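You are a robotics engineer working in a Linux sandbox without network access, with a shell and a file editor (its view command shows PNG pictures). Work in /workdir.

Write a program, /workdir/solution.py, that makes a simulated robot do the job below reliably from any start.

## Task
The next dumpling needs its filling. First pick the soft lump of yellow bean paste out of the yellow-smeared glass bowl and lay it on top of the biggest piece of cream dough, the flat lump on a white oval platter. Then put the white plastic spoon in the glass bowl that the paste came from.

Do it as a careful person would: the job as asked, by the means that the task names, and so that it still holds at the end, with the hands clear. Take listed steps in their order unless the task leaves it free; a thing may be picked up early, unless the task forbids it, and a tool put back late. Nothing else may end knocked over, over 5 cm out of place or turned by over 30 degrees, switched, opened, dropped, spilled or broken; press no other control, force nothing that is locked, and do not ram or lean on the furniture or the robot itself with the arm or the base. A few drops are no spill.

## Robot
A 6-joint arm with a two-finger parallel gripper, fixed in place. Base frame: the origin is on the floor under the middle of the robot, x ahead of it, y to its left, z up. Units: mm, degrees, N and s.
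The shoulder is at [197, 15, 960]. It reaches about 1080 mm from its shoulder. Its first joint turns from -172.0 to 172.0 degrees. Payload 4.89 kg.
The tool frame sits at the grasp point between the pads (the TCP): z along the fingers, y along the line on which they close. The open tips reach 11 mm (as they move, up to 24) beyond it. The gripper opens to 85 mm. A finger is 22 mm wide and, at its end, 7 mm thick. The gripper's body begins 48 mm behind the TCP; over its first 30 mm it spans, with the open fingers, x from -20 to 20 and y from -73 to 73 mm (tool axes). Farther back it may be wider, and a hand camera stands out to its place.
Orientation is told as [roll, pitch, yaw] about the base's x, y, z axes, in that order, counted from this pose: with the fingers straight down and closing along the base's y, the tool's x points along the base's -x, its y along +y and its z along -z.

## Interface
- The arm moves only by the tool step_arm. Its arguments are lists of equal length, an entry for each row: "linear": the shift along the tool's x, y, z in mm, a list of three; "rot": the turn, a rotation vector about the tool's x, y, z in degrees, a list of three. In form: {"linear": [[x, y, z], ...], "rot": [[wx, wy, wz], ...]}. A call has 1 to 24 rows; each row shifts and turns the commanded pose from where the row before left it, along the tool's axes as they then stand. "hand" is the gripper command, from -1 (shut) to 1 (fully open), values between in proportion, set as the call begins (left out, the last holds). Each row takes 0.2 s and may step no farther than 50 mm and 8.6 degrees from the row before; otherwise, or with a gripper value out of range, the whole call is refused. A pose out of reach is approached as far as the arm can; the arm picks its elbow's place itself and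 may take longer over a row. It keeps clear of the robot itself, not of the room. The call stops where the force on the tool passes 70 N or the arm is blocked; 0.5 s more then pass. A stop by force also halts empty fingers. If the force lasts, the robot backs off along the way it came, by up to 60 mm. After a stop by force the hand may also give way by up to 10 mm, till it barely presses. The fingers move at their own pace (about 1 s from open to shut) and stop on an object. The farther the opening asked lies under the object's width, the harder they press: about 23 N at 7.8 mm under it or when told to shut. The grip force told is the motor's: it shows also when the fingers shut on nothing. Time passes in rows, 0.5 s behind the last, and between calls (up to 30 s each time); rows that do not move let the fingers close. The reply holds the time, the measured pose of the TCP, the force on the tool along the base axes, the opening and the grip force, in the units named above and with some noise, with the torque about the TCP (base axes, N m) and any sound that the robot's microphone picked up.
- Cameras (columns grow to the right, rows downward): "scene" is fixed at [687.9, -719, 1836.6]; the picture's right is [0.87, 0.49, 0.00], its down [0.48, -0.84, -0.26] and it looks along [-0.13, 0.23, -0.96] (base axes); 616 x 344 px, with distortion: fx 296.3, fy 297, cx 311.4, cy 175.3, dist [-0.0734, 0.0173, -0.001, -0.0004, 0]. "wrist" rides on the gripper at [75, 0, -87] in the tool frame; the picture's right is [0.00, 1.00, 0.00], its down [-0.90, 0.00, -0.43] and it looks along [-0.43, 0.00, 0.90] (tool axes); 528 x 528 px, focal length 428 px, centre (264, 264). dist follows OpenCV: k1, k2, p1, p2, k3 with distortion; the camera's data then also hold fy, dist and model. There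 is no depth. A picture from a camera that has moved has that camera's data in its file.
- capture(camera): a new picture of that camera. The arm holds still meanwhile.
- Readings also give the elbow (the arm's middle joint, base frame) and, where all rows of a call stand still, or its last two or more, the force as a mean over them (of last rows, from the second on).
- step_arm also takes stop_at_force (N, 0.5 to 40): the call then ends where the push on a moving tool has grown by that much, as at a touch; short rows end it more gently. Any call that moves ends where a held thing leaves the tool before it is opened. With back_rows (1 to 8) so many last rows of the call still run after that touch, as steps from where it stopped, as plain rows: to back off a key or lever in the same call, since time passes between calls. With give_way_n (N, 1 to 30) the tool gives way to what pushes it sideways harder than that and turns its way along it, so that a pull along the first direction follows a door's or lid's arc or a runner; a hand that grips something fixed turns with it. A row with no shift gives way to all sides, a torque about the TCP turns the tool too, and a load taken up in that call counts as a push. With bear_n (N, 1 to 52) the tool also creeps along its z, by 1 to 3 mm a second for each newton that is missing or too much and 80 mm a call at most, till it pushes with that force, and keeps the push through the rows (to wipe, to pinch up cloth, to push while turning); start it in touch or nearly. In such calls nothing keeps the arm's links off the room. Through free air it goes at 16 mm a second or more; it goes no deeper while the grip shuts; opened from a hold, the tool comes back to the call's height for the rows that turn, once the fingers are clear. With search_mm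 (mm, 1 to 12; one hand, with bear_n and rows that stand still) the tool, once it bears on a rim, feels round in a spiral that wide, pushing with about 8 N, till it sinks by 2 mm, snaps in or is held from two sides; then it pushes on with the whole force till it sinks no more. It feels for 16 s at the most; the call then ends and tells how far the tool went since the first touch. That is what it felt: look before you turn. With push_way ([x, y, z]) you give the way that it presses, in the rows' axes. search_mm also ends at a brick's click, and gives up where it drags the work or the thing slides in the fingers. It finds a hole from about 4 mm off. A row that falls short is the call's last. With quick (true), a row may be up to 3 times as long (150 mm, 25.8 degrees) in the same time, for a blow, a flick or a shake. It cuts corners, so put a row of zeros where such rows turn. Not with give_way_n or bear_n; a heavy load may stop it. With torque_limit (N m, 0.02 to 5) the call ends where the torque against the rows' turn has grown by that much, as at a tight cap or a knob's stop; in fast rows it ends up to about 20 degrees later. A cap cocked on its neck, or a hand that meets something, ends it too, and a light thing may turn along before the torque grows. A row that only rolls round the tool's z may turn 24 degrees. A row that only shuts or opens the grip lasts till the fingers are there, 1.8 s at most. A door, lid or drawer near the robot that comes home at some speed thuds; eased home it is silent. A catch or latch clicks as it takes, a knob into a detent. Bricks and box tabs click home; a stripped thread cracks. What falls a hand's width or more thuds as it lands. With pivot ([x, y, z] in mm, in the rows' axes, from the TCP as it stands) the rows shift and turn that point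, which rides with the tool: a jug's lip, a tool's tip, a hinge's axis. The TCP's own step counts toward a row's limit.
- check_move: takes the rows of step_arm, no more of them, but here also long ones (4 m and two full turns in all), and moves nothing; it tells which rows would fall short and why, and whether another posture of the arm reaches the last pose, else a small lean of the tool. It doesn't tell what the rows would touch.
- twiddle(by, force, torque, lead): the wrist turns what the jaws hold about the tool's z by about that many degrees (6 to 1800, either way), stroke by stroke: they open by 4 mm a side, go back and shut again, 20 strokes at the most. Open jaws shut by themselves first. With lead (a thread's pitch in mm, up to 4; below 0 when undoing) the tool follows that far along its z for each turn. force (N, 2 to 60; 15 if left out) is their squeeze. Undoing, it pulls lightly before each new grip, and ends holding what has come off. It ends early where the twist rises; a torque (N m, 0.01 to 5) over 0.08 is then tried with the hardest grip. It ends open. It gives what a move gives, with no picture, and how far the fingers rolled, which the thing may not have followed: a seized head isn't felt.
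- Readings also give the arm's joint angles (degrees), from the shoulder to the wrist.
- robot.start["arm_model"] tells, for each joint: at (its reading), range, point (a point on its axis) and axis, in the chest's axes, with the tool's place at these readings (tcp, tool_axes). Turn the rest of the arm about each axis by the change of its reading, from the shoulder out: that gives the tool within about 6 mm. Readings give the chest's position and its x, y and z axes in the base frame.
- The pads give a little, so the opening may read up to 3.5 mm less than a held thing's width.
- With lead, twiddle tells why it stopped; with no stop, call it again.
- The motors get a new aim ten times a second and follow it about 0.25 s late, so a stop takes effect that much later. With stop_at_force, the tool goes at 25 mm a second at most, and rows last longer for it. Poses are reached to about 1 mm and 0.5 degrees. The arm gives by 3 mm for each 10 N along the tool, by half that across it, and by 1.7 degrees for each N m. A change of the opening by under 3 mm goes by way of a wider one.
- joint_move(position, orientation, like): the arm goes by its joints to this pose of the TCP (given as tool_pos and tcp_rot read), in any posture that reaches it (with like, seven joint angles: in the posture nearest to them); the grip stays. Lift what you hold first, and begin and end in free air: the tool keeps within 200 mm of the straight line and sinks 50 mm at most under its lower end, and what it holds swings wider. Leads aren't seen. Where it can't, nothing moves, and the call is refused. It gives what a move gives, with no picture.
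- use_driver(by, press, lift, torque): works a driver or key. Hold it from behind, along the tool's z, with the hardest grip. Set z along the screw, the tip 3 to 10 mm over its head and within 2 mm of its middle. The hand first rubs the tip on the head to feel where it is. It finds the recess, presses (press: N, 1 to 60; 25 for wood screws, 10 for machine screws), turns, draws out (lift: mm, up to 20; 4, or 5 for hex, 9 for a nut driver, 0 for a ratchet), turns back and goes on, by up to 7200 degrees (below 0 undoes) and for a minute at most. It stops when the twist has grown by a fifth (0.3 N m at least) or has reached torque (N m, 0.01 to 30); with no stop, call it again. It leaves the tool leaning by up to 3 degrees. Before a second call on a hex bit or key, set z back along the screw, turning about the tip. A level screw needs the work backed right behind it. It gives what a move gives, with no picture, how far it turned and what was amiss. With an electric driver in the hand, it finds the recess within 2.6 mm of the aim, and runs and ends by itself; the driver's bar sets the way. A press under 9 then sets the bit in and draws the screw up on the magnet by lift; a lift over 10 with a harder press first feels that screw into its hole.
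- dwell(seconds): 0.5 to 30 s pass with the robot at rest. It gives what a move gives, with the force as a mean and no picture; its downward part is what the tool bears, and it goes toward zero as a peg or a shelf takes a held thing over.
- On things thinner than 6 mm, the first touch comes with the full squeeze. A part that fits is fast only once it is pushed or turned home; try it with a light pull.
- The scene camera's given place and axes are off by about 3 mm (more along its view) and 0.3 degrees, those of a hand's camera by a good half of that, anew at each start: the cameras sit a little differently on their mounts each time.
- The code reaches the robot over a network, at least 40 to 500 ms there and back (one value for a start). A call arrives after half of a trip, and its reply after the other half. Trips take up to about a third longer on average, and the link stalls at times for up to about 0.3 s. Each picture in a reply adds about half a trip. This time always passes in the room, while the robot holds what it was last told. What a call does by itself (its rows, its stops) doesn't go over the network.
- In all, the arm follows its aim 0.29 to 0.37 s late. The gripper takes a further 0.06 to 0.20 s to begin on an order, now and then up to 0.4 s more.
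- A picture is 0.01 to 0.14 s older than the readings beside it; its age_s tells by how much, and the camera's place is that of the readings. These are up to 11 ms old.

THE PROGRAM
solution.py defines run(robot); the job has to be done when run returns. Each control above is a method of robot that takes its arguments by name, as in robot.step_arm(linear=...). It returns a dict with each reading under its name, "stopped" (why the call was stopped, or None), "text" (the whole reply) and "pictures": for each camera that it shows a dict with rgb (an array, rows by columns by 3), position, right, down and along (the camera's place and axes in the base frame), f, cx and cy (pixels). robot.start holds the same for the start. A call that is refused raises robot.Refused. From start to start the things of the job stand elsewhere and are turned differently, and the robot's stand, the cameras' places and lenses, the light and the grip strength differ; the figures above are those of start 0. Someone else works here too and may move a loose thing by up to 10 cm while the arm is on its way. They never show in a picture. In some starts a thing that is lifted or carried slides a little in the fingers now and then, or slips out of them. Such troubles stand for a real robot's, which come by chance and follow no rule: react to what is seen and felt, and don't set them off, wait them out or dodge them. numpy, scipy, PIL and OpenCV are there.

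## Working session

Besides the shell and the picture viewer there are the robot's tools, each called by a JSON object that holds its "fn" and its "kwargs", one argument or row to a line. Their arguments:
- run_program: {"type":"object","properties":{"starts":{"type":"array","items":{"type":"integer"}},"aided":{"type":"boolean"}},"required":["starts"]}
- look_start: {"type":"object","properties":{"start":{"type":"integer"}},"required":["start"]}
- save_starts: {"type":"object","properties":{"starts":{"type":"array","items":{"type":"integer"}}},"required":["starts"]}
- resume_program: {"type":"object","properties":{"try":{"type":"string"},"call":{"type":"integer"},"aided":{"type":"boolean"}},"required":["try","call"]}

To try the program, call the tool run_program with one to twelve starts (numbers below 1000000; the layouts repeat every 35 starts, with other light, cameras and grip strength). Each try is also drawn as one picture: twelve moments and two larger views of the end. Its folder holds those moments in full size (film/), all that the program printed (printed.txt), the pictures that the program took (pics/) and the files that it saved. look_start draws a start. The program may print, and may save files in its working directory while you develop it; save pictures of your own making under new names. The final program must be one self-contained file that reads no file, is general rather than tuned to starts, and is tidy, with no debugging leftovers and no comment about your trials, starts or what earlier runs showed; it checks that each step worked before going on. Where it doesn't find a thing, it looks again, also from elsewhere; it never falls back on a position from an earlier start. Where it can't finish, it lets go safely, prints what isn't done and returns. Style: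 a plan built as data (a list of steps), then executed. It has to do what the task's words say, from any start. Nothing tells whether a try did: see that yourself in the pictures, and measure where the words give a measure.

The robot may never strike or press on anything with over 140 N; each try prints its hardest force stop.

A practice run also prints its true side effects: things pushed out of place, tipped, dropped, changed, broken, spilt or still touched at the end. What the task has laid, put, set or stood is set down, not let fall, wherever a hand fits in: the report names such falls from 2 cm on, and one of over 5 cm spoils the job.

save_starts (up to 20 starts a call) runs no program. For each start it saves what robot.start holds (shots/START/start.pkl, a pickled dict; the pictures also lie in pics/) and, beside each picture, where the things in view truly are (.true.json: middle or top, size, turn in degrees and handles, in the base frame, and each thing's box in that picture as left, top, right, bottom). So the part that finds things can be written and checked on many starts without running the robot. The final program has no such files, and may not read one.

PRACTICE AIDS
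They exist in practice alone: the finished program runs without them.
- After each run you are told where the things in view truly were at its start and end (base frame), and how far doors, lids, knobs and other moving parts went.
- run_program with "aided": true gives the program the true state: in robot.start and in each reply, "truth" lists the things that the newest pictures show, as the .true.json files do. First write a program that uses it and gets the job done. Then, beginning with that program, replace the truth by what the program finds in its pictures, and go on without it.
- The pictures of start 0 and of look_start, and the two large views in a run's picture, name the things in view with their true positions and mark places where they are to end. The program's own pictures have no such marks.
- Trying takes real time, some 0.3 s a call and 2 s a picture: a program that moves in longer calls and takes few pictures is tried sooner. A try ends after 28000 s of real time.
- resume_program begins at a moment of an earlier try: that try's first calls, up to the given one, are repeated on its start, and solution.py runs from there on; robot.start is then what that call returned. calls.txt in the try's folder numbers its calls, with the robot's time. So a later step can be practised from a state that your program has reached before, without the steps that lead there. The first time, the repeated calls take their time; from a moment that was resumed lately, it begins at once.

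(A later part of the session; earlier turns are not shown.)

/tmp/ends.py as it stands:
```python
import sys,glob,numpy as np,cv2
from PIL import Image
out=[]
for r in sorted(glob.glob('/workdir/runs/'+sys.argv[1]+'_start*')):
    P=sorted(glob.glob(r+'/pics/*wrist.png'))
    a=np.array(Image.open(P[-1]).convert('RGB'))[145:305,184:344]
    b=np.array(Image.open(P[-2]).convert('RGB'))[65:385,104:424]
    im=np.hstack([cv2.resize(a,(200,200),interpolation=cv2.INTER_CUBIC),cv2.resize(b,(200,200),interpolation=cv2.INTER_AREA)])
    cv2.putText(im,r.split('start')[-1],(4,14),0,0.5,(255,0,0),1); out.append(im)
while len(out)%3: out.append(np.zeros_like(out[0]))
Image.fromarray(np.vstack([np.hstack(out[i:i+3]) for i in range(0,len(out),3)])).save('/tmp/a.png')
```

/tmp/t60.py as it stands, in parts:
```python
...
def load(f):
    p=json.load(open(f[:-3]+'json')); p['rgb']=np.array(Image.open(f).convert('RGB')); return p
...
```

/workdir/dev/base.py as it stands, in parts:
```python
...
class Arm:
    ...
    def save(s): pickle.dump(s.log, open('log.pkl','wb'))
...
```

{"fn": "run_program", "kwargs": {
  "starts": [187,188,189,190,191,192,193,194,195,196,197,198]
}}

```text
start 187: the program ran to its end; ended at 148 s after 83 calls; force stops 0; side effects: none; picture: runs/095_start187/film.png
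truly, at the start (base frame, mm): bean paste lump middle [706.0, -595.0, 805.0]; dough lump middle [712.0, -313.0, 810.0]; plastic spoon middle [824.0, -334.0, 823.0], turned -174.0 degrees; glass paste bowl middle [620.0, -657.0, 832.0], turned -3.0 degrees
truly, at the end (base frame, mm): bean paste lump middle [710.0, -312.0, 821.0]; dough lump middle [712.0, -313.0, 810.0]; plastic spoon middle [628.0, -665.0, 831.0], turned 132.0 degrees; glass paste bowl middle [620.0, -657.0, 832.0], turned -3.0 degrees; dough piece middle [741.0, -315.0, 811.0]; dough piece middle [749.0, -334.0, 811.0]; oval platter middle [758.0, -358.0, 818.0], turned -150.0 degrees; untied leaf parcel middle [806.0, -416.0, 810.0]; untied leaf parcel middle [775.0, -445.0, 811.0]; rice bowl middle [1013.0, -487.0, 826.0], turned -135.0 degrees; glass oil bowl middle [956.0, -614.0, 832.0], turned -135.0 degrees
truly, parts that move: top island drawer unit drawer slides from 0 (shut) to 475 (open) mm: 0 at the start, 0 to 0 on the way, 0 at the end
Done: the paste lies on the dough and the spoon in the paste bowl.

start 188: the program ran to its end; ended at 113 s after 59 calls; force stops 0; side effects: none; picture: runs/095_start188/film.png
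truly, at the start (base frame, mm): bean paste lump middle [706.0, -524.0, 805.0]; dough lump middle [712.0, -242.0, 810.0]; plastic spoon middle [824.0, -263.0, 823.0], turned -174.0 degrees; glass paste bowl middle [532.0, -643.0, 832.0], turned 143.0 degrees; dough piece middle [741.0, -245.0, 811.0]; dough piece middle [749.0, -263.0, 811.0]; oval platter middle [758.0, -288.0, 818.0], turned -150.0 degrees; leaf shred middle [547.0, -424.0, 801.0]; leaf shred middle [553.0, -433.0, 801.0]; untied leaf parcel middle [775.0, -374.0, 811.0]; untied leaf parcel middle [806.0, -345.0, 810.0]
truly, at the end (base frame, mm): bean paste lump middle [713.0, -241.0, 821.0]; dough lump middle [712.0, -242.0, 810.0]; plastic spoon middle [542.0, -653.0, 832.0], turned 126.0 degrees; glass paste bowl middle [532.0, -644.0, 832.0], turned 143.0 degrees; dough piece middle [741.0, -245.0, 811.0]; dough piece middle [749.0, -263.0, 811.0]; oval platter middle [758.0, -288.0, 818.0], turned -150.0 degrees; untied leaf parcel middle [806.0, -345.0, 810.0]; untied leaf parcel middle [775.0, -374.0, 811.0]; rice bowl middle [1013.0, -417.0, 826.0], turned -135.0 degrees; tied leaf parcel middle [1054.0, -150.0, 810.0]; tied leaf parcel middle [1064.0, -182.0, 813.0]; leaf tie middle [1083.0, -225.0, 817.0]; glass oil bowl middle [956.0, -544.0, 832.0], turned -135.0 degrees
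truly, parts that move: top island drawer unit drawer slides from 0 (shut) to 475 (open) mm: 0 at the start, 0 to 0 on the way, 0 at the end
Done: the paste lies on the dough and the spoon in the paste bowl.

start 189: the program ran to its end; ended at 169 s after 81 calls; force stops 0; side effects: none; picture: runs/095_start189/film.png
truly, at the start (base frame, mm): bean paste lump middle [741.0, -489.0, 805.0]; dough lump middle [748.0, -207.0, 810.0]; plastic spoon middle [859.0, -227.0, 823.0], turned -174.0 degrees; glass paste bowl middle [638.0, -539.0, 832.0], turned -151.0 degrees; dinner plate middle [368.0, -749.0, 812.0], turned -135.0 degrees
truly, at the end (base frame, mm): bean paste lump middle [746.0, -207.0, 821.0]; dough lump middle [748.0, -207.0, 810.0]; plastic spoon middle [647.0, -547.0, 831.0], turned 137.0 degrees; glass paste bowl middle [638.0, -539.0, 832.0], turned -151.0 degrees; dough piece middle [776.0, -209.0, 811.0]; dough piece middle [784.0, -228.0, 811.0]; oval platter middle [793.0, -252.0, 818.0], turned -150.0 degrees; untied leaf parcel middle [842.0, -309.0, 810.0]; untied leaf parcel middle [810.0, -339.0, 811.0]; rice bowl middle [1049.0, -381.0, 826.0], turned -135.0 degrees; tied leaf parcel middle [1089.0, -115.0, 810.0]; tied leaf parcel middle [1099.0, -147.0, 813.0]; glass oil bowl middle [992.0, -508.0, 832.0], turned -135.0 degrees
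truly, parts that move: top island drawer unit drawer slides from 0 (shut) to 475 (open) mm: 0 at the start, 0 to 0 on the way, 0 at the end
Done: the paste lies on the dough and the spoon in the paste bowl.

start 190: the program ran to its end; ended at 158 s after 83 calls; force stops 0; side effects: none; picture: runs/095_start190/film.png
truly, at the start (base frame, mm): bean paste lump middle [741.0, -489.0, 805.0]; dough lump middle [748.0, -207.0, 810.0]; plastic spoon middle [859.0, -227.0, 823.0], turned -174.0 degrees; glass paste bowl middle [677.0, -602.0, 832.0], turned 70.0 degrees; leaf shred middle [583.0, -388.0, 801.0]; leaf shred middle [588.0, -397.0, 801.0]
truly, at the end (base frame, mm): bean paste lump middle [746.0, -209.0, 821.0]; dough lump middle [748.0, -207.0, 810.0]; plastic spoon middle [684.0, -610.0, 831.0], turned 136.0 degrees; glass paste bowl middle [677.0, -602.0, 832.0], turned 70.0 degrees; dough piece middle [776.0, -209.0, 811.0]; dough piece middle [784.0, -228.0, 811.0]; oval platter middle [793.0, -252.0, 818.0], turned -150.0 degrees; untied leaf parcel middle [842.0, -309.0, 810.0]; untied leaf parcel middle [810.0, -339.0, 811.0]; leaf shred middle [588.0, -397.0, 801.0]; glass oil bowl middle [992.0, -508.0, 832.0], turned -135.0 degrees
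truly, parts that move: top island drawer unit drawer slides from 0 (shut) to 475 (open) mm: 0 at the start, 0 to 0 on the way, 0 at the end
Done: the paste lies on the dough and the spoon in the paste bowl.

start 191: the program ran to its end; ended at 108 s after 59 calls; force stops 0; side effects: none; picture: runs/095_start191/film.png
truly, at the start (base frame, mm): bean paste lump middle [741.0, -560.0, 805.0]; dough lump middle [748.0, -277.0, 810.0]; plastic spoon middle [859.0, -298.0, 823.0], turned -174.0 degrees; glass paste bowl middle [704.0, -759.0, 832.0], turned -56.0 degrees
truly, at the end (base frame, mm): bean paste lump middle [747.0, -280.0, 821.0]; dough lump middle [748.0, -277.0, 810.0]; plastic spoon middle [711.0, -767.0, 831.0], turned 131.0 degrees; glass paste bowl middle [704.0, -759.0, 832.0], turned -56.0 degrees; dough piece middle [776.0, -280.0, 811.0]; dough piece middle [784.0, -298.0, 811.0]; oval platter middle [793.0, -323.0, 818.0], turned -150.0 degrees; untied leaf parcel middle [842.0, -380.0, 810.0]; untied leaf parcel middle [810.0, -410.0, 811.0]; rice bowl middle [1049.0, -452.0, 826.0], turned -135.0 degrees; tied leaf parcel middle [1089.0, -185.0, 810.0]; tied leaf parcel middle [1099.0, -218.0, 813.0]; glass oil bowl middle [992.0, -579.0, 832.0], turned -135.0 degrees
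truly, parts that move: top island drawer unit drawer slides from 0 (shut) to 475 (open) mm: 0 at the start, 0 to 0 on the way, 0 at the end
Done: the paste lies on the dough and the spoon in the paste bowl.

start 192: the program ran to its end; ended at 124 s after 59 calls; force stops 0; side effects: none; picture: runs/095_start192/film.png
truly, at the start (base frame, mm): bean paste lump middle [706.0, -525.0, 805.0]; dough lump middle [712.0, -242.0, 810.0]; plastic spoon middle [824.0, -263.0, 823.0], turned -174.0 degrees; glass paste bowl middle [578.0, -632.0, 832.0], turned 179.0 degrees; dinner plate middle [332.0, -785.0, 812.0], turned -135.0 degrees
truly, at the end (base frame, mm): bean paste lump middle [713.0, -242.0, 821.0]; dough lump middle [712.0, -242.0, 810.0]; plastic spoon middle [535.0, -729.0, 831.0], turned 124.0 degrees; glass paste bowl middle [531.0, -718.0, 832.0], turned 179.0 degrees; dough piece middle [741.0, -245.0, 811.0]; dough piece middle [749.0, -263.0, 811.0]; oval platter middle [758.0, -288.0, 818.0], turned -151.0 degrees; untied leaf parcel middle [806.0, -345.0, 810.0]; untied leaf parcel middle [775.0, -375.0, 811.0]; leaf shred middle [553.0, -433.0, 801.0]; rice bowl middle [1013.0, -417.0, 826.0], turned -135.0 degrees; tied leaf parcel middle [1054.0, -150.0, 810.0]; tied leaf parcel middle [1064.0, -182.0, 813.0]; leaf tie middle [1083.0, -225.0, 817.0]; glass oil bowl middle [956.0, -544.0, 832.0], turned -135.0 degrees
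truly, parts that move: top island drawer unit drawer slides from 0 (shut) to 475 (open) mm: 0 at the start, 0 to 0 on the way, 0 at the end
Done: the paste lies on the dough and the spoon in the paste bowl.

start 193: the program ran to its end; ended at 113 s after 59 calls; force stops 0; side effects: none; picture: runs/095_start193/film.png
truly, at the start (base frame, mm): bean paste lump middle [635.0, -524.0, 805.0]; dough lump middle [642.0, -242.0, 810.0]; plastic spoon middle [753.0, -263.0, 823.0], turned -174.0 degrees; glass paste bowl middle [596.0, -686.0, 832.0], turned -9.0 degrees; dough piece middle [670.0, -245.0, 811.0]; dough piece middle [678.0, -263.0, 811.0]; oval platter middle [687.0, -288.0, 818.0], turned -150.0 degrees; untied leaf parcel middle [736.0, -345.0, 810.0]; untied leaf parcel middle [704.0, -375.0, 811.0]; leaf shred middle [476.0, -424.0, 801.0]; leaf shred middle [482.0, -433.0, 801.0]
truly, at the end (base frame, mm): bean paste lump middle [641.0, -242.0, 821.0]; dough lump middle [642.0, -242.0, 810.0]; plastic spoon middle [602.0, -694.0, 831.0], turned 128.0 degrees; glass paste bowl middle [596.0, -686.0, 832.0], turned -9.0 degrees; dough piece middle [670.0, -245.0, 811.0]; dough piece middle [678.0, -263.0, 811.0]; oval platter middle [687.0, -288.0, 818.0], turned -150.0 degrees; untied leaf parcel middle [736.0, -345.0, 810.0]; untied leaf parcel middle [704.0, -375.0, 811.0]; leaf shred middle [476.0, -424.0, 801.0]; leaf shred middle [482.0, -433.0, 801.0]; rice bowl middle [943.0, -417.0, 826.0], turned -135.0 degrees; tied leaf parcel middle [983.0, -150.0, 810.0]; tied leaf parcel middle [993.0, -182.0, 813.0]; glass oil bowl middle [886.0, -544.0, 832.0], turned -135.0 degrees
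truly, parts that move: top island drawer unit drawer slides from 0 (shut) to 475 (open) mm: 0 at the start, 0 to 0 on the way, 0 at the end; second island drawer unit drawer slides from 0 (shut) to 475 (open) mm: 0 at the start, 0 to 0 on the way, 0 at the end
Done: the paste lies on the dough and the spoon in the paste bowl.

start 194: the program ran to its end; ended at 158 s after 79 calls; force stops 0; side effects: none; picture: runs/095_start194/film.png
truly, at the start (base frame, mm): bean paste lump middle [741.0, -560.0, 805.0]; dough lump middle [748.0, -277.0, 810.0]; plastic spoon middle [859.0, -298.0, 823.0], turned -174.0 degrees; glass paste bowl middle [721.0, -680.0, 832.0], turned -168.0 degrees; dough piece middle [776.0, -280.0, 811.0]; dough piece middle [784.0, -298.0, 811.0]
truly, at the end (base frame, mm): bean paste lump middle [746.0, -280.0, 821.0]; dough lump middle [748.0, -277.0, 810.0]; plastic spoon middle [730.0, -691.0, 832.0], turned 134.0 degrees; glass paste bowl middle [722.0, -680.0, 832.0], turned -168.0 degrees; dough piece middle [776.0, -280.0, 811.0]; dough piece middle [784.0, -298.0, 811.0]; oval platter middle [793.0, -323.0, 818.0], turned -150.0 degrees; untied leaf parcel middle [842.0, -380.0, 810.0]; untied leaf parcel middle [810.0, -410.0, 811.0]; leaf shred middle [588.0, -468.0, 801.0]; rice bowl middle [1049.0, -452.0, 826.0], turned -135.0 degrees; tied leaf parcel middle [1089.0, -185.0, 810.0]; glass oil bowl middle [992.0, -579.0, 832.0], turned -135.0 degrees
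truly, parts that move: top island drawer unit drawer slides from 0 (shut) to 475 (open) mm: 0 at the start, 0 to 0 on the way, 0 at the end
Done: the paste lies on the dough and the spoon in the paste bowl.

start 195: the program ran to its end; ended at 154 s after 81 calls; force stops 0; side effects: none; picture: runs/095_start195/film.png
truly, at the start (base frame, mm): bean paste lump middle [706.0, -525.0, 805.0]; dough lump middle [712.0, -242.0, 810.0]; plastic spoon middle [824.0, -263.0, 823.0], turned -174.0 degrees; glass paste bowl middle [670.0, -621.0, 832.0], turned -136.0 degrees; leaf shred middle [547.0, -424.0, 801.0]; leaf shred middle [553.0, -433.0, 801.0]
truly, at the end (base frame, mm): bean paste lump middle [710.0, -243.0, 821.0]; dough lump middle [712.0, -242.0, 810.0]; plastic spoon middle [679.0, -630.0, 831.0], turned 136.0 degrees; glass paste bowl middle [671.0, -622.0, 832.0], turned -136.0 degrees; dough piece middle [741.0, -245.0, 811.0]; dough piece middle [749.0, -263.0, 811.0]; oval platter middle [758.0, -288.0, 818.0], turned -151.0 degrees; untied leaf parcel middle [806.0, -345.0, 810.0]; untied leaf parcel middle [775.0, -375.0, 811.0]; rice bowl middle [1013.0, -417.0, 826.0], turned -135.0 degrees; tied leaf parcel middle [1054.0, -150.0, 810.0]; tied leaf parcel middle [1064.0, -182.0, 813.0]; leaf tie middle [1083.0, -225.0, 817.0]; glass oil bowl middle [956.0, -544.0, 832.0], turned -135.0 degrees
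truly, parts that move: top island drawer unit drawer slides from 0 (shut) to 475 (open) mm: 0 at the start, 0 to 0 on the way, 0 at the end
Done: the paste lies on the dough and the spoon in the paste bowl.

start 196: the program ran to its end; ended at 115 s after 59 calls; force stops 0; side effects: none; picture: runs/095_start196/film.png
truly, at the start (base frame, mm): bean paste lump middle [741.0, -489.0, 805.0]; dough lump middle [748.0, -207.0, 810.0]; plastic spoon middle [859.0, -228.0, 823.0], turned -174.0 degrees; glass paste bowl middle [693.0, -711.0, 832.0], turned -86.0 degrees; dough piece middle [776.0, -209.0, 811.0]; dough piece middle [784.0, -228.0, 811.0]; oval platter middle [793.0, -252.0, 818.0], turned -151.0 degrees
truly, at the end (base frame, mm): bean paste lump middle [746.0, -206.0, 821.0]; dough lump middle [748.0, -207.0, 810.0]; plastic spoon middle [702.0, -718.0, 831.0], turned 134.0 degrees; glass paste bowl middle [693.0, -711.0, 832.0], turned -86.0 degrees; dough piece middle [776.0, -209.0, 811.0]; dough piece middle [784.0, -228.0, 811.0]; oval platter middle [793.0, -252.0, 818.0], turned -151.0 degrees; untied leaf parcel middle [842.0, -310.0, 810.0]; untied leaf parcel middle [810.0, -339.0, 811.0]; leaf shred middle [588.0, -397.0, 801.0]; rice bowl middle [1049.0, -381.0, 826.0], turned -135.0 degrees; tied leaf parcel middle [1099.0, -147.0, 813.0]; leaf tie middle [1119.0, -190.0, 817.0]; glass oil bowl middle [992.0, -509.0, 832.0], turned -135.0 degrees
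truly, parts that move: top island drawer unit drawer slides from 0 (shut) to 475 (open) mm: 0 at the start, 0 to 0 on the way, 0 at the end; second island drawer unit drawer slides from 0 (shut) to 475 (open) mm: 0 at the start, 0 to 0 on the way, 0 at the end
Done: the paste lies on the dough and the spoon in the paste bowl.

start 197: the program ran to its end; ended at 116 s after 59 calls; force stops 0; side effects: none; picture: runs/095_start197/film.png
truly, at the start (base frame, mm): bean paste lump middle [741.0, -489.0, 805.0]; dough lump middle [748.0, -207.0, 810.0]; plastic spoon middle [859.0, -227.0, 823.0], turned -174.0 degrees; glass paste bowl middle [613.0, -648.0, 832.0], turned 48.0 degrees; leaf shred middle [583.0, -388.0, 801.0]; leaf shred middle [588.0, -397.0, 801.0]; dinner plate middle [368.0, -749.0, 812.0], turned -135.0 degrees
truly, at the end (base frame, mm): bean paste lump middle [745.0, -206.0, 821.0]; dough lump middle [748.0, -207.0, 810.0]; plastic spoon middle [622.0, -659.0, 832.0], turned 131.0 degrees; glass paste bowl middle [614.0, -649.0, 832.0], turned 48.0 degrees; dough piece middle [776.0, -209.0, 811.0]; dough piece middle [784.0, -228.0, 811.0]; oval platter middle [793.0, -252.0, 818.0], turned -150.0 degrees; untied leaf parcel middle [842.0, -309.0, 810.0]; untied leaf parcel middle [810.0, -339.0, 811.0]; rice bowl middle [1049.0, -381.0, 826.0], turned -135.0 degrees; tied leaf parcel middle [1089.0, -115.0, 810.0]; tied leaf parcel middle [1099.0, -147.0, 813.0]; leaf tie middle [1119.0, -189.0, 817.0]; glass oil bowl middle [992.0, -508.0, 832.0], turned -135.0 degrees
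truly, parts that move: top island drawer unit drawer slides from 0 (shut) to 475 (open) mm: 0 at the start, 0 to 0 on the way, 0 at the end
Done: the paste lies on the dough and the spoon in the paste bowl.

start 198: the program ran to its end; ended at 109 s after 59 calls; force stops 0; side effects: none; picture: runs/095_start198/film.png
truly, at the start (base frame, mm): bean paste lump middle [741.0, -560.0, 805.0]; dough lump middle [748.0, -277.0, 810.0]; plastic spoon middle [859.0, -298.0, 823.0], turned -174.0 degrees; glass paste bowl middle [645.0, -693.0, 832.0], turned -107.0 degrees; leaf shred middle [588.0, -468.0, 801.0]; dough piece middle [776.0, -280.0, 811.0]; dough piece middle [784.0, -298.0, 811.0]
truly, at the end (base frame, mm): bean paste lump middle [747.0, -278.0, 821.0]; dough lump middle [748.0, -277.0, 810.0]; plastic spoon middle [649.0, -701.0, 831.0], turned 130.0 degrees; glass paste bowl middle [645.0, -693.0, 832.0], turned -107.0 degrees; dough piece middle [776.0, -280.0, 811.0]; dough piece middle [784.0, -298.0, 811.0]; oval platter middle [793.0, -323.0, 818.0], turned -150.0 degrees; untied leaf parcel middle [842.0, -380.0, 810.0]; untied leaf parcel middle [810.0, -410.0, 811.0]; leaf shred middle [588.0, -468.0, 801.0]; rice bowl middle [1049.0, -452.0, 826.0], turned -135.0 degrees; leaf tie middle [1119.0, -260.0, 817.0]; glass oil bowl middle [992.0, -579.0, 832.0], turned -135.0 degrees
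truly, parts that move: top island drawer unit drawer slides from 0 (shut) to 475 (open) mm: 0 at the start, 0 to 0 on the way, 0 at the end; second island drawer unit drawer slides from 0 (shut) to 475 (open) mm: 0 at the start, 0 to 0 on the way, 0 at the end
Done: the paste lies on the dough and the spoon in the paste bowl.
```

```bash
cd /workdir; python3 /tmp/ends.py 095; cp /tmp/a.png /tmp/b.png; ls runs/095_start192/film; python3 - <<'E'
from PIL import Image
import numpy as np,glob,cv2
F=sorted(glob.glob('/workdir/runs/095_start192/film/*.png'))
out=[]
for f in F:
    a=np.array(Image.open(f).convert('RGB').resize((320,200))); cv2.putText(a,f.split('/')[-1],(4,24),0,0.45,(255,0,0),1); out.append(a)
Image.fromarray(np.vstack([np.hstack(out[i:i+4]) for i in range(0,12,4)])).save('/tmp/a.png')
E
```

```text
00_0s.png
01_16s.png
02_23s.png
03_36s.png
04_49s.png
05_64s.png
06_71s.png
07_81s.png
08_94s.png
09_110s.png
10_117s.png
11_124s.png
```

View /tmp/a.png

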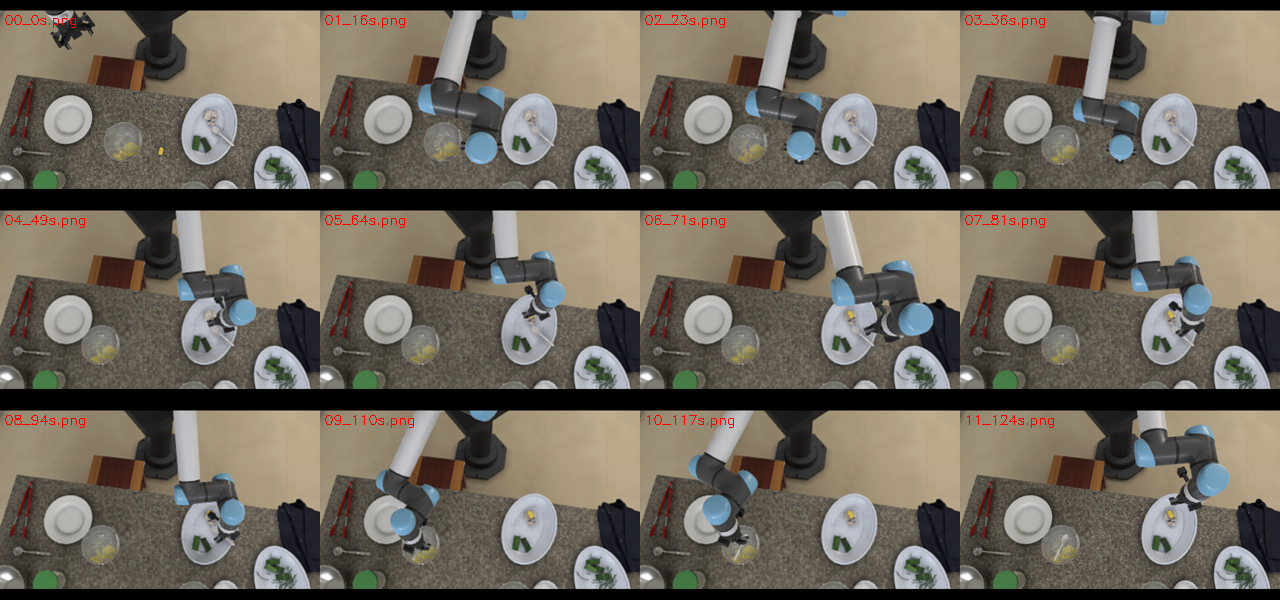

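View /tmp/b.png

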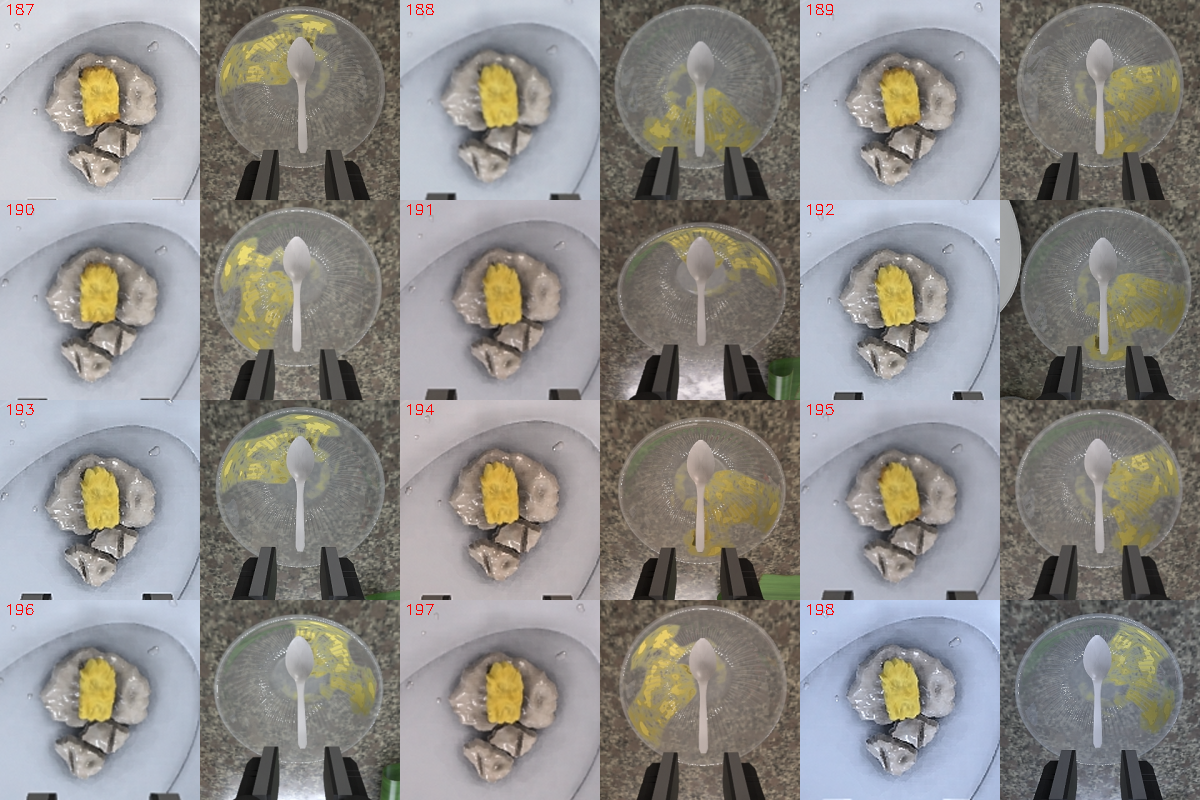

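{"fn": "run_program", "kwargs": {
  "starts": [199,200,201,202,203,204,205,206,207,208,209,210]
}}

```text
start 199: the program ran to its end; ended at 160 s after 83 calls; force stops 0; side effects: none; picture: runs/096_start199/film.png
truly, at the start (base frame, mm): bean paste lump middle [671.0, -560.0, 805.0]; dough lump middle [677.0, -277.0, 810.0]; plastic spoon middle [788.0, -298.0, 823.0], turned -174.0 degrees; glass paste bowl middle [569.0, -626.0, 832.0], turned 91.0 degrees; dough piece middle [706.0, -280.0, 811.0]; dough piece middle [713.0, -298.0, 811.0]; oval platter middle [723.0, -323.0, 818.0], turned -150.0 degrees; untied leaf parcel middle [739.0, -410.0, 811.0]; untied leaf parcel middle [771.0, -380.0, 810.0]
truly, at the end (base frame, mm): bean paste lump middle [676.0, -278.0, 821.0]; dough lump middle [677.0, -277.0, 810.0]; plastic spoon middle [575.0, -633.0, 831.0], turned 129.0 degrees; glass paste bowl middle [569.0, -626.0, 832.0], turned 91.0 degrees; dough piece middle [706.0, -280.0, 811.0]; dough piece middle [714.0, -298.0, 811.0]; oval platter middle [723.0, -323.0, 818.0], turned -150.0 degrees; untied leaf parcel middle [771.0, -380.0, 810.0]; untied leaf parcel middle [739.0, -410.0, 811.0]; rice bowl middle [978.0, -452.0, 826.0], turned -135.0 degrees; tied leaf parcel middle [1018.0, -185.0, 810.0]; glass oil bowl middle [921.0, -579.0, 832.0], turned -135.0 degrees
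truly, parts that move: top island drawer unit drawer slides from 0 (shut) to 475 (open) mm: 0 at the start, 0 to 0 on the way, 0 at the end
Done: the paste lies on the dough and the spoon in the paste bowl.

start 200: the program ran to its end; ended at 260 s after 148 calls; force stops 0; side effects: none; picture: runs/096_start200/film.png
truly, at the start (base frame, mm): bean paste lump middle [741.0, -560.0, 805.0]; dough lump middle [748.0, -277.0, 810.0]; plastic spoon middle [859.0, -298.0, 823.0], turned -174.0 degrees; glass paste bowl middle [726.0, -695.0, 832.0], turned 82.0 degrees
truly, at the end (base frame, mm): bean paste lump middle [748.0, -282.0, 822.0]; dough lump middle [748.0, -277.0, 810.0]; plastic spoon middle [735.0, -704.0, 832.0], turned 134.0 degrees; glass paste bowl middle [726.0, -695.0, 832.0], turned 82.0 degrees; dough piece middle [776.0, -280.0, 811.0]; dough piece middle [784.0, -298.0, 811.0]; oval platter middle [793.0, -323.0, 818.0], turned -150.0 degrees; untied leaf parcel middle [842.0, -380.0, 810.0]; untied leaf parcel middle [810.0, -410.0, 811.0]; rice bowl middle [1049.0, -452.0, 826.0], turned -135.0 degrees; tied leaf parcel middle [1089.0, -185.0, 810.0]; tied leaf parcel middle [1099.0, -218.0, 813.0]; leaf tie middle [1119.0, -260.0, 817.0]; glass oil bowl middle [992.0, -579.0, 832.0], turned -135.0 degrees; tied leaf parcel middle [1127.0, -188.0, 810.0]
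truly, parts that move: top island drawer unit drawer slides from 0 (shut) to 475 (open) mm: 0 at the start, 0 to 0 on the way, 0 at the end
lay paste: the bean paste is not in the hand
check paste: the paste does not lie on the dough
lay paste: the bean paste is not in the hand
check paste: the paste does not lie on the dough
lay paste: the bean paste is not in the hand
check paste: the paste does not lie on the dough
Done: the paste lies on the dough and the spoon in the paste bowl.

start 201: the program ran to its end; ended at 115 s after 59 calls; force stops 0; side effects: none; picture: runs/096_start201/film.png
truly, at the start (base frame, mm): bean paste lump middle [706.0, -524.0, 805.0]; dough lump middle [712.0, -242.0, 810.0]; plastic spoon middle [824.0, -263.0, 823.0], turned -174.0 degrees; glass paste bowl middle [551.0, -614.0, 832.0], turned 121.0 degrees; leaf shred middle [547.0, -424.0, 801.0]; leaf shred middle [553.0, -433.0, 801.0]; dough piece middle [741.0, -245.0, 811.0]; dough piece middle [749.0, -263.0, 811.0]; oval platter middle [758.0, -288.0, 818.0], turned -150.0 degrees; untied leaf parcel middle [775.0, -374.0, 811.0]; untied leaf parcel middle [806.0, -345.0, 810.0]
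truly, at the end (base frame, mm): bean paste lump middle [711.0, -243.0, 821.0]; dough lump middle [712.0, -242.0, 810.0]; plastic spoon middle [561.0, -626.0, 832.0], turned 130.0 degrees; glass paste bowl middle [552.0, -616.0, 832.0], turned 121.0 degrees; dough piece middle [741.0, -245.0, 811.0]; dough piece middle [749.0, -263.0, 811.0]; oval platter middle [758.0, -287.0, 818.0], turned -150.0 degrees; untied leaf parcel middle [806.0, -345.0, 810.0]; untied leaf parcel middle [775.0, -374.0, 811.0]; rice bowl middle [1013.0, -417.0, 826.0], turned -135.0 degrees; tied leaf parcel middle [1064.0, -182.0, 813.0]; leaf tie middle [1083.0, -225.0, 817.0]; glass oil bowl middle [956.0, -544.0, 832.0], turned -135.0 degrees
truly, parts that move: top island drawer unit drawer slides from 0 (shut) to 475 (open) mm: 0 at the start, 0 to 0 on the way, 0 at the end
Done: the paste lies on the dough and the spoon in the paste bowl.

start 202: the program ran to its end; ended at 109 s after 59 calls; force stops 0; side effects: none; picture: runs/096_start202/film.png
truly, at the start (base frame, mm): bean paste lump middle [671.0, -489.0, 805.0]; dough lump middle [677.0, -207.0, 810.0]; plastic spoon middle [788.0, -227.0, 823.0], turned -174.0 degrees; glass paste bowl middle [485.0, -537.0, 832.0], turned -137.0 degrees; dough piece middle [706.0, -209.0, 811.0]; dough piece middle [713.0, -228.0, 811.0]; oval platter middle [723.0, -252.0, 818.0], turned -150.0 degrees; untied leaf parcel middle [739.0, -339.0, 811.0]; untied leaf parcel middle [771.0, -309.0, 810.0]
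truly, at the end (base frame, mm): bean paste lump middle [676.0, -208.0, 821.0]; dough lump middle [677.0, -207.0, 810.0]; plastic spoon middle [494.0, -547.0, 832.0], turned 129.0 degrees; glass paste bowl middle [485.0, -538.0, 832.0], turned -137.0 degrees; dough piece middle [706.0, -209.0, 811.0]; dough piece middle [714.0, -228.0, 811.0]; oval platter middle [723.0, -252.0, 818.0], turned -150.0 degrees; untied leaf parcel middle [771.0, -309.0, 810.0]; untied leaf parcel middle [739.0, -339.0, 811.0]; rice bowl middle [978.0, -381.0, 826.0], turned -135.0 degrees; tied leaf parcel middle [1018.0, -115.0, 810.0]; tied leaf parcel middle [1029.0, -147.0, 813.0]; leaf tie middle [1048.0, -189.0, 817.0]; glass oil bowl middle [921.0, -508.0, 832.0], turned -135.0 degrees; tied leaf parcel middle [1056.0, -118.0, 810.0]
truly, parts that move: top island drawer unit drawer slides from 0 (shut) to 475 (open) mm: 0 at the start, 0 to 0 on the way, 0 at the end
Done: the paste lies on the dough and the spoon in the paste bowl.

start 203: the program ran to its end; ended at 113 s after 59 calls; force stops 0; side effects: none; picture: runs/096_start203/film.png
truly, at the start (base frame, mm): bean paste lump middle [635.0, -524.0, 805.0]; dough lump middle [642.0, -242.0, 810.0]; plastic spoon middle [753.0, -263.0, 823.0], turned -174.0 degrees; glass paste bowl middle [628.0, -691.0, 832.0], turned 178.0 degrees; dough piece middle [670.0, -245.0, 811.0]; dough piece middle [678.0, -263.0, 811.0]
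truly, at the end (base frame, mm): bean paste lump middle [640.0, -244.0, 821.0]; dough lump middle [642.0, -242.0, 810.0]; plastic spoon middle [635.0, -701.0, 831.0], turned 129.0 degrees; glass paste bowl middle [628.0, -691.0, 832.0], turned 178.0 degrees; dough piece middle [670.0, -245.0, 811.0]; dough piece middle [678.0, -263.0, 811.0]; oval platter middle [687.0, -288.0, 818.0], turned -150.0 degrees; untied leaf parcel middle [736.0, -345.0, 810.0]; untied leaf parcel middle [704.0, -375.0, 811.0]; leaf shred middle [482.0, -433.0, 801.0]; rice bowl middle [943.0, -417.0, 826.0], turned -135.0 degrees; tied leaf parcel middle [983.0, -150.0, 810.0]; tied leaf parcel middle [993.0, -182.0, 813.0]; leaf tie middle [1013.0, -225.0, 817.0]; glass oil bowl middle [886.0, -544.0, 832.0], turned -135.0 degrees
truly, parts that move: top island drawer unit drawer slides from 0 (shut) to 475 (open) mm: 0 at the start, 0 to 0 on the way, 0 at the end
Done: the paste lies on the dough and the spoon in the paste bowl.

start 204: the program ran to its end; ended at 108 s after 59 calls; force stops 0; side effects: none; picture: runs/096_start204/film.png
truly, at the start (base frame, mm): bean paste lump middle [706.0, -524.0, 805.0]; dough lump middle [712.0, -242.0, 810.0]; plastic spoon middle [824.0, -263.0, 823.0], turned -174.0 degrees; glass paste bowl middle [629.0, -701.0, 832.0], turned -52.0 degrees; dough piece middle [741.0, -245.0, 811.0]; dough piece middle [749.0, -263.0, 811.0]; oval platter middle [758.0, -288.0, 818.0], turned -150.0 degrees; untied leaf parcel middle [775.0, -374.0, 811.0]; untied leaf parcel middle [806.0, -345.0, 810.0]
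truly, at the end (base frame, mm): bean paste lump middle [710.0, -244.0, 821.0]; dough lump middle [712.0, -242.0, 810.0]; plastic spoon middle [634.0, -710.0, 831.0], turned 129.0 degrees; glass paste bowl middle [629.0, -701.0, 832.0], turned -52.0 degrees; dough piece middle [741.0, -245.0, 811.0]; dough piece middle [749.0, -263.0, 811.0]; oval platter middle [758.0, -288.0, 818.0], turned -150.0 degrees; untied leaf parcel middle [806.0, -345.0, 810.0]; untied leaf parcel middle [775.0, -374.0, 811.0]; rice bowl middle [1013.0, -417.0, 826.0], turned -135.0 degrees; tied leaf parcel middle [1054.0, -150.0, 810.0]; tied leaf parcel middle [1064.0, -182.0, 813.0]; leaf tie middle [1083.0, -225.0, 817.0]; glass oil bowl middle [956.0, -544.0, 832.0], turned -135.0 degrees; tied leaf parcel middle [1091.0, -153.0, 810.0]
truly, parts that move: top island drawer unit drawer slides from 0 (shut) to 475 (open) mm: 0 at the start, 0 to 0 on the way, 0 at the end
Done: the paste lies on the dough and the spoon in the paste bowl.

start 205: the program ran to its end; ended at 118 s after 59 calls; force stops 0; side effects: none; picture: runs/096_start205/film.png
truly, at the start (base frame, mm): bean paste lump middle [671.0, -489.0, 805.0]; dough lump middle [677.0, -207.0, 810.0]; plastic spoon middle [788.0, -227.0, 823.0], turned -174.0 degrees; glass paste bowl middle [627.0, -655.0, 832.0], turned 51.0 degrees; dough piece middle [706.0, -209.0, 811.0]
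truly, at the end (base frame, mm): bean paste lump middle [676.0, -206.0, 821.0]; dough lump middle [677.0, -207.0, 810.0]; plastic spoon middle [636.0, -663.0, 831.0], turned 131.0 degrees; glass paste bowl middle [627.0, -655.0, 832.0], turned 51.0 degrees; dough piece middle [706.0, -209.0, 811.0]; dough piece middle [714.0, -228.0, 811.0]; oval platter middle [723.0, -252.0, 818.0], turned -150.0 degrees; untied leaf parcel middle [771.0, -309.0, 810.0]; untied leaf parcel middle [739.0, -339.0, 811.0]; rice bowl middle [978.0, -381.0, 826.0], turned -135.0 degrees; glass oil bowl middle [921.0, -508.0, 832.0], turned -135.0 degrees
truly, parts that move: top island drawer unit drawer slides from 0 (shut) to 475 (open) mm: 0 at the start, 0 to 0 on the way, 0 at the end
Done: the paste lies on the dough and the spoon in the paste bowl.

start 206: the program ran to its end; ended at 118 s after 59 calls; force stops 0; side effects: none; picture: runs/096_start206/film.png
truly, at the start (base frame, mm): bean paste lump middle [706.0, -524.0, 805.0]; dough lump middle [712.0, -242.0, 810.0]; plastic spoon middle [824.0, -263.0, 823.0], turned -174.0 degrees; glass paste bowl middle [684.0, -685.0, 832.0], turned 113.0 degrees
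truly, at the end (base frame, mm): bean paste lump middle [711.0, -244.0, 821.0]; dough lump middle [712.0, -242.0, 810.0]; plastic spoon middle [691.0, -693.0, 831.0], turned 132.0 degrees; glass paste bowl middle [684.0, -685.0, 832.0], turned 113.0 degrees; dough piece middle [741.0, -245.0, 811.0]; dough piece middle [749.0, -263.0, 811.0]; oval platter middle [758.0, -288.0, 818.0], turned -150.0 degrees; untied leaf parcel middle [806.0, -345.0, 810.0]; untied leaf parcel middle [775.0, -374.0, 811.0]; rice bowl middle [1013.0, -417.0, 826.0], turned -135.0 degrees; tied leaf parcel middle [1054.0, -150.0, 810.0]; tied leaf parcel middle [1064.0, -182.0, 813.0]; leaf tie middle [1083.0, -225.0, 817.0]; glass oil bowl middle [956.0, -544.0, 832.0], turned -135.0 degrees
truly, parts that move: top island drawer unit drawer slides from 0 (shut) to 475 (open) mm: 0 at the start, 0 to 0 on the way, 0 at the end
Done: the paste lies on the dough and the spoon in the paste bowl.

start 207: the program ran to its end; ended at 115 s after 59 calls; force stops 0; side effects: none; picture: runs/096_start207/film.png
truly, at the start (base frame, mm): bean paste lump middle [671.0, -489.0, 805.0]; dough lump middle [677.0, -207.0, 810.0]; plastic spoon middle [788.0, -227.0, 823.0], turned -174.0 degrees; glass paste bowl middle [692.0, -663.0, 832.0], turned -146.0 degrees; leaf shred middle [512.0, -388.0, 801.0]; leaf shred middle [518.0, -397.0, 801.0]; dough piece middle [706.0, -209.0, 811.0]; dough piece middle [713.0, -228.0, 811.0]; oval platter middle [723.0, -252.0, 818.0], turned -150.0 degrees; untied leaf parcel middle [739.0, -339.0, 811.0]; untied leaf parcel middle [771.0, -309.0, 810.0]
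truly, at the end (base frame, mm): bean paste lump middle [674.0, -208.0, 821.0]; dough lump middle [677.0, -207.0, 810.0]; plastic spoon middle [701.0, -671.0, 832.0], turned 135.0 degrees; glass paste bowl middle [692.0, -663.0, 832.0], turned -146.0 degrees; dough piece middle [706.0, -209.0, 811.0]; dough piece middle [714.0, -228.0, 811.0]; oval platter middle [723.0, -252.0, 818.0], turned -150.0 degrees; untied leaf parcel middle [771.0, -309.0, 810.0]; untied leaf parcel middle [739.0, -339.0, 811.0]; rice bowl middle [978.0, -381.0, 826.0], turned -135.0 degrees; tied leaf parcel middle [1018.0, -115.0, 810.0]; tied leaf parcel middle [1029.0, -147.0, 813.0]; leaf tie middle [1048.0, -189.0, 817.0]; glass oil bowl middle [921.0, -508.0, 832.0], turned -135.0 degrees; tied leaf parcel middle [1056.0, -118.0, 810.0]
truly, parts that move: top island drawer unit drawer slides from 0 (shut) to 475 (open) mm: 0 at the start, 0 to 0 on the way, 0 at the end
Done: the paste lies on the dough and the spoon in the paste bowl.

start 208: the program ran to its end; ended at 123 s after 59 calls; force stops 0; side effects: none; picture: runs/096_start208/film.png
truly, at the start (base frame, mm): bean paste lump middle [706.0, -524.0, 805.0]; dough lump middle [712.0, -242.0, 810.0]; plastic spoon middle [824.0, -263.0, 823.0], turned -174.0 degrees; glass paste bowl middle [691.0, -727.0, 832.0], turned -173.0 degrees; dough piece middle [741.0, -245.0, 811.0]; dough piece middle [749.0, -263.0, 811.0]; oval platter middle [758.0, -288.0, 818.0], turned -150.0 degrees
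truly, at the end (base frame, mm): bean paste lump middle [711.0, -242.0, 821.0]; dough lump middle [712.0, -242.0, 810.0]; plastic spoon middle [703.0, -741.0, 832.0], turned 131.0 degrees; glass paste bowl middle [692.0, -728.0, 832.0], turned -173.0 degrees; dough piece middle [741.0, -245.0, 811.0]; dough piece middle [749.0, -263.0, 811.0]; oval platter middle [758.0, -287.0, 818.0], turned -150.0 degrees; untied leaf parcel middle [806.0, -345.0, 810.0]; untied leaf parcel middle [775.0, -374.0, 811.0]; rice bowl middle [1013.0, -417.0, 826.0], turned -135.0 degrees; glass oil bowl middle [956.0, -544.0, 832.0], turned -135.0 degrees
truly, parts that move: top island drawer unit drawer slides from 0 (shut) to 475 (open) mm: 0 at the start, 0 to 0 on the way, 0 at the end
Done: the paste lies on the dough and the spoon in the paste bowl.

start 209: the program ran to its end; ended at 104 s after 59 calls; force stops 0; side effects: none; picture: runs/096_start209/film.png
truly, at the start (base frame, mm): bean paste lump middle [706.0, -524.0, 805.0]; dough lump middle [712.0, -242.0, 810.0]; plastic spoon middle [824.0, -263.0, 823.0], turned -174.0 degrees; glass paste bowl middle [625.0, -681.0, 832.0], turned 113.0 degrees; dough piece middle [741.0, -245.0, 811.0]; dough piece middle [749.0, -263.0, 811.0]; oval platter middle [758.0, -288.0, 818.0], turned -150.0 degrees
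truly, at the end (base frame, mm): bean paste lump middle [712.0, -241.0, 821.0]; dough lump middle [712.0, -242.0, 810.0]; plastic spoon middle [634.0, -690.0, 832.0], turned 130.0 degrees; glass paste bowl middle [624.0, -681.0, 832.0], turned 113.0 degrees; dough piece middle [741.0, -245.0, 811.0]; dough piece middle [749.0, -263.0, 811.0]; oval platter middle [758.0, -288.0, 818.0], turned -150.0 degrees; untied leaf parcel middle [806.0, -345.0, 810.0]; untied leaf parcel middle [775.0, -374.0, 811.0]; rice bowl middle [1013.0, -417.0, 826.0], turned -135.0 degrees; tied leaf parcel middle [1054.0, -150.0, 810.0]; glass oil bowl middle [956.0, -544.0, 832.0], turned -135.0 degrees
truly, parts that move: top island drawer unit drawer slides from 0 (shut) to 475 (open) mm: 0 at the start, 0 to 0 on the way, 0 at the end
Done: the paste lies on the dough and the spoon in the paste bowl.

start 210: the program ran to its end; ended at 115 s after 59 calls; force stops 0; side effects: none; picture: runs/096_start210/film.png
truly, at the start (base frame, mm): bean paste lump middle [671.0, -560.0, 805.0]; dough lump middle [677.0, -277.0, 810.0]; plastic spoon middle [788.0, -298.0, 823.0], turned -174.0 degrees; glass paste bowl middle [625.0, -753.0, 832.0], turned -28.0 degrees; dough piece middle [706.0, -280.0, 811.0]; dough piece middle [713.0, -298.0, 811.0]; oval platter middle [723.0, -323.0, 818.0], turned -150.0 degrees
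truly, at the end (base frame, mm): bean paste lump middle [674.0, -279.0, 821.0]; dough lump middle [677.0, -277.0, 810.0]; plastic spoon middle [628.0, -759.0, 831.0], turned 127.0 degrees; glass paste bowl middle [624.0, -753.0, 832.0], turned -28.0 degrees; dough piece middle [706.0, -280.0, 811.0]; dough piece middle [714.0, -298.0, 811.0]; oval platter middle [723.0, -323.0, 818.0], turned -150.0 degrees; untied leaf parcel middle [771.0, -380.0, 810.0]; untied leaf parcel middle [739.0, -410.0, 811.0]; rice bowl middle [978.0, -452.0, 826.0], turned -135.0 degrees; tied leaf parcel middle [1018.0, -185.0, 810.0]; tied leaf parcel middle [1029.0, -218.0, 813.0]; leaf tie middle [1048.0, -260.0, 817.0]; glass oil bowl middle [921.0, -579.0, 832.0], turned -135.0 degrees
truly, parts that move: top island drawer unit drawer slides from 0 (shut) to 475 (open) mm: 0 at the start, 0 to 0 on the way, 0 at the end
Done: the paste lies on the dough and the spoon in the paste bowl.
```

```bash
cd /workdir; python3 - <<'E'
import glob,numpy as np,cv2,json
from PIL import Image
r='runs/096_start200/pics/'
out=[]
P=sorted(glob.glob(r+'*wrist.png'))
for p in P[3:-6]:
    j=json.load(open(p.replace('.png','.json')))
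    a=np.array(Image.open(p).convert('RGB'))[150:390,144:384]
    im=cv2.resize(a,(200,200),interpolation=cv2.INTER_AREA); cv2.putText(im,p.split('/')[-1][:3]+' z%d'%j['position'][2],(4,14),0,0.5,(255,0,0),1); out.append(im)
while len(out)%6: out.append(np.zeros_like(out[0]))
Image.fromarray(np.vstack([np.hstack(out[i:i+6]) for i in range(0,len(out),6)])).save('/tmp/a.png')
E
head -112 runs/096_start200/calls.txt | awk '{printf "%s:%s%s ",$1,$2,substr($4,1,1)}'
```

```text
1:5.2s 2:5.3c 3:7.3s 4:7.5c 5:14.3s 6:14.4c 7:16.4s 8:16.5c 9:18.7s 10:20.5s 11:23.7s 12:23.9c 13:27.4s 14:29.8s 15:31.2s 16:32.4s 17:33.6s 18:39.4s 19:40.6s 20:42.2s 21:43.4s 22:45.1s 23:47.9s 24:48.0c 25:49.9s 26:51.7s 27:51.9c 28:53.4s 29:53.5c 30:55.4s 31:55.6c 32:57.2s 33:59.0s 34:62.6s 35:62.7c 36:66.0s 37:68.3s 38:69.8s 39:71.0s 40:72.2s 41:73.6s 42:74.8s 43:76.7s 44:79.5s 45:79.6c 46:81.5s 47:83.3s 48:83.4c 49:85.0s 50:85.1c 51:87.0s 52:87.2c 53:88.9s 54:90.9s 55:94.7s 56:94.9c 57:98.2s 58:100.6s 59:102.0s 60:103.4s 61:104.8s 62:106.2s 63:107.4s 64:108.8s 65:111.6s 66:111.8c 67:113.7s 68:115.7s 69:115.8c 70:117.3s 71:117.5c 72:119.4s 73:119.5c 74:121.6s 75:124.0s 76:128.2s 77:128.4c 78:131.9s 79:134.2s 80:135.6s 81:137.0s 82:138.4s 83:139.8s 84:141.0s 85:142.4s 86:143.8s 87:145.2s 88:147.4s 89:148.8s 90:154.4s 91:157.0s 92:159.4s 93:159.5c 94:161.6s 95:161.7c 96:163.2s 97:165.6s 98:169.4s 99:169.6c 100:172.8s 101:175.4s 102:176.8s 103:178.2s 104:179.6s 105:181.0s 106:182.2s 107:183.6s 108:184.8s 109:186.2s 110:189.0s 111:189.1c 112:192.2s 
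```

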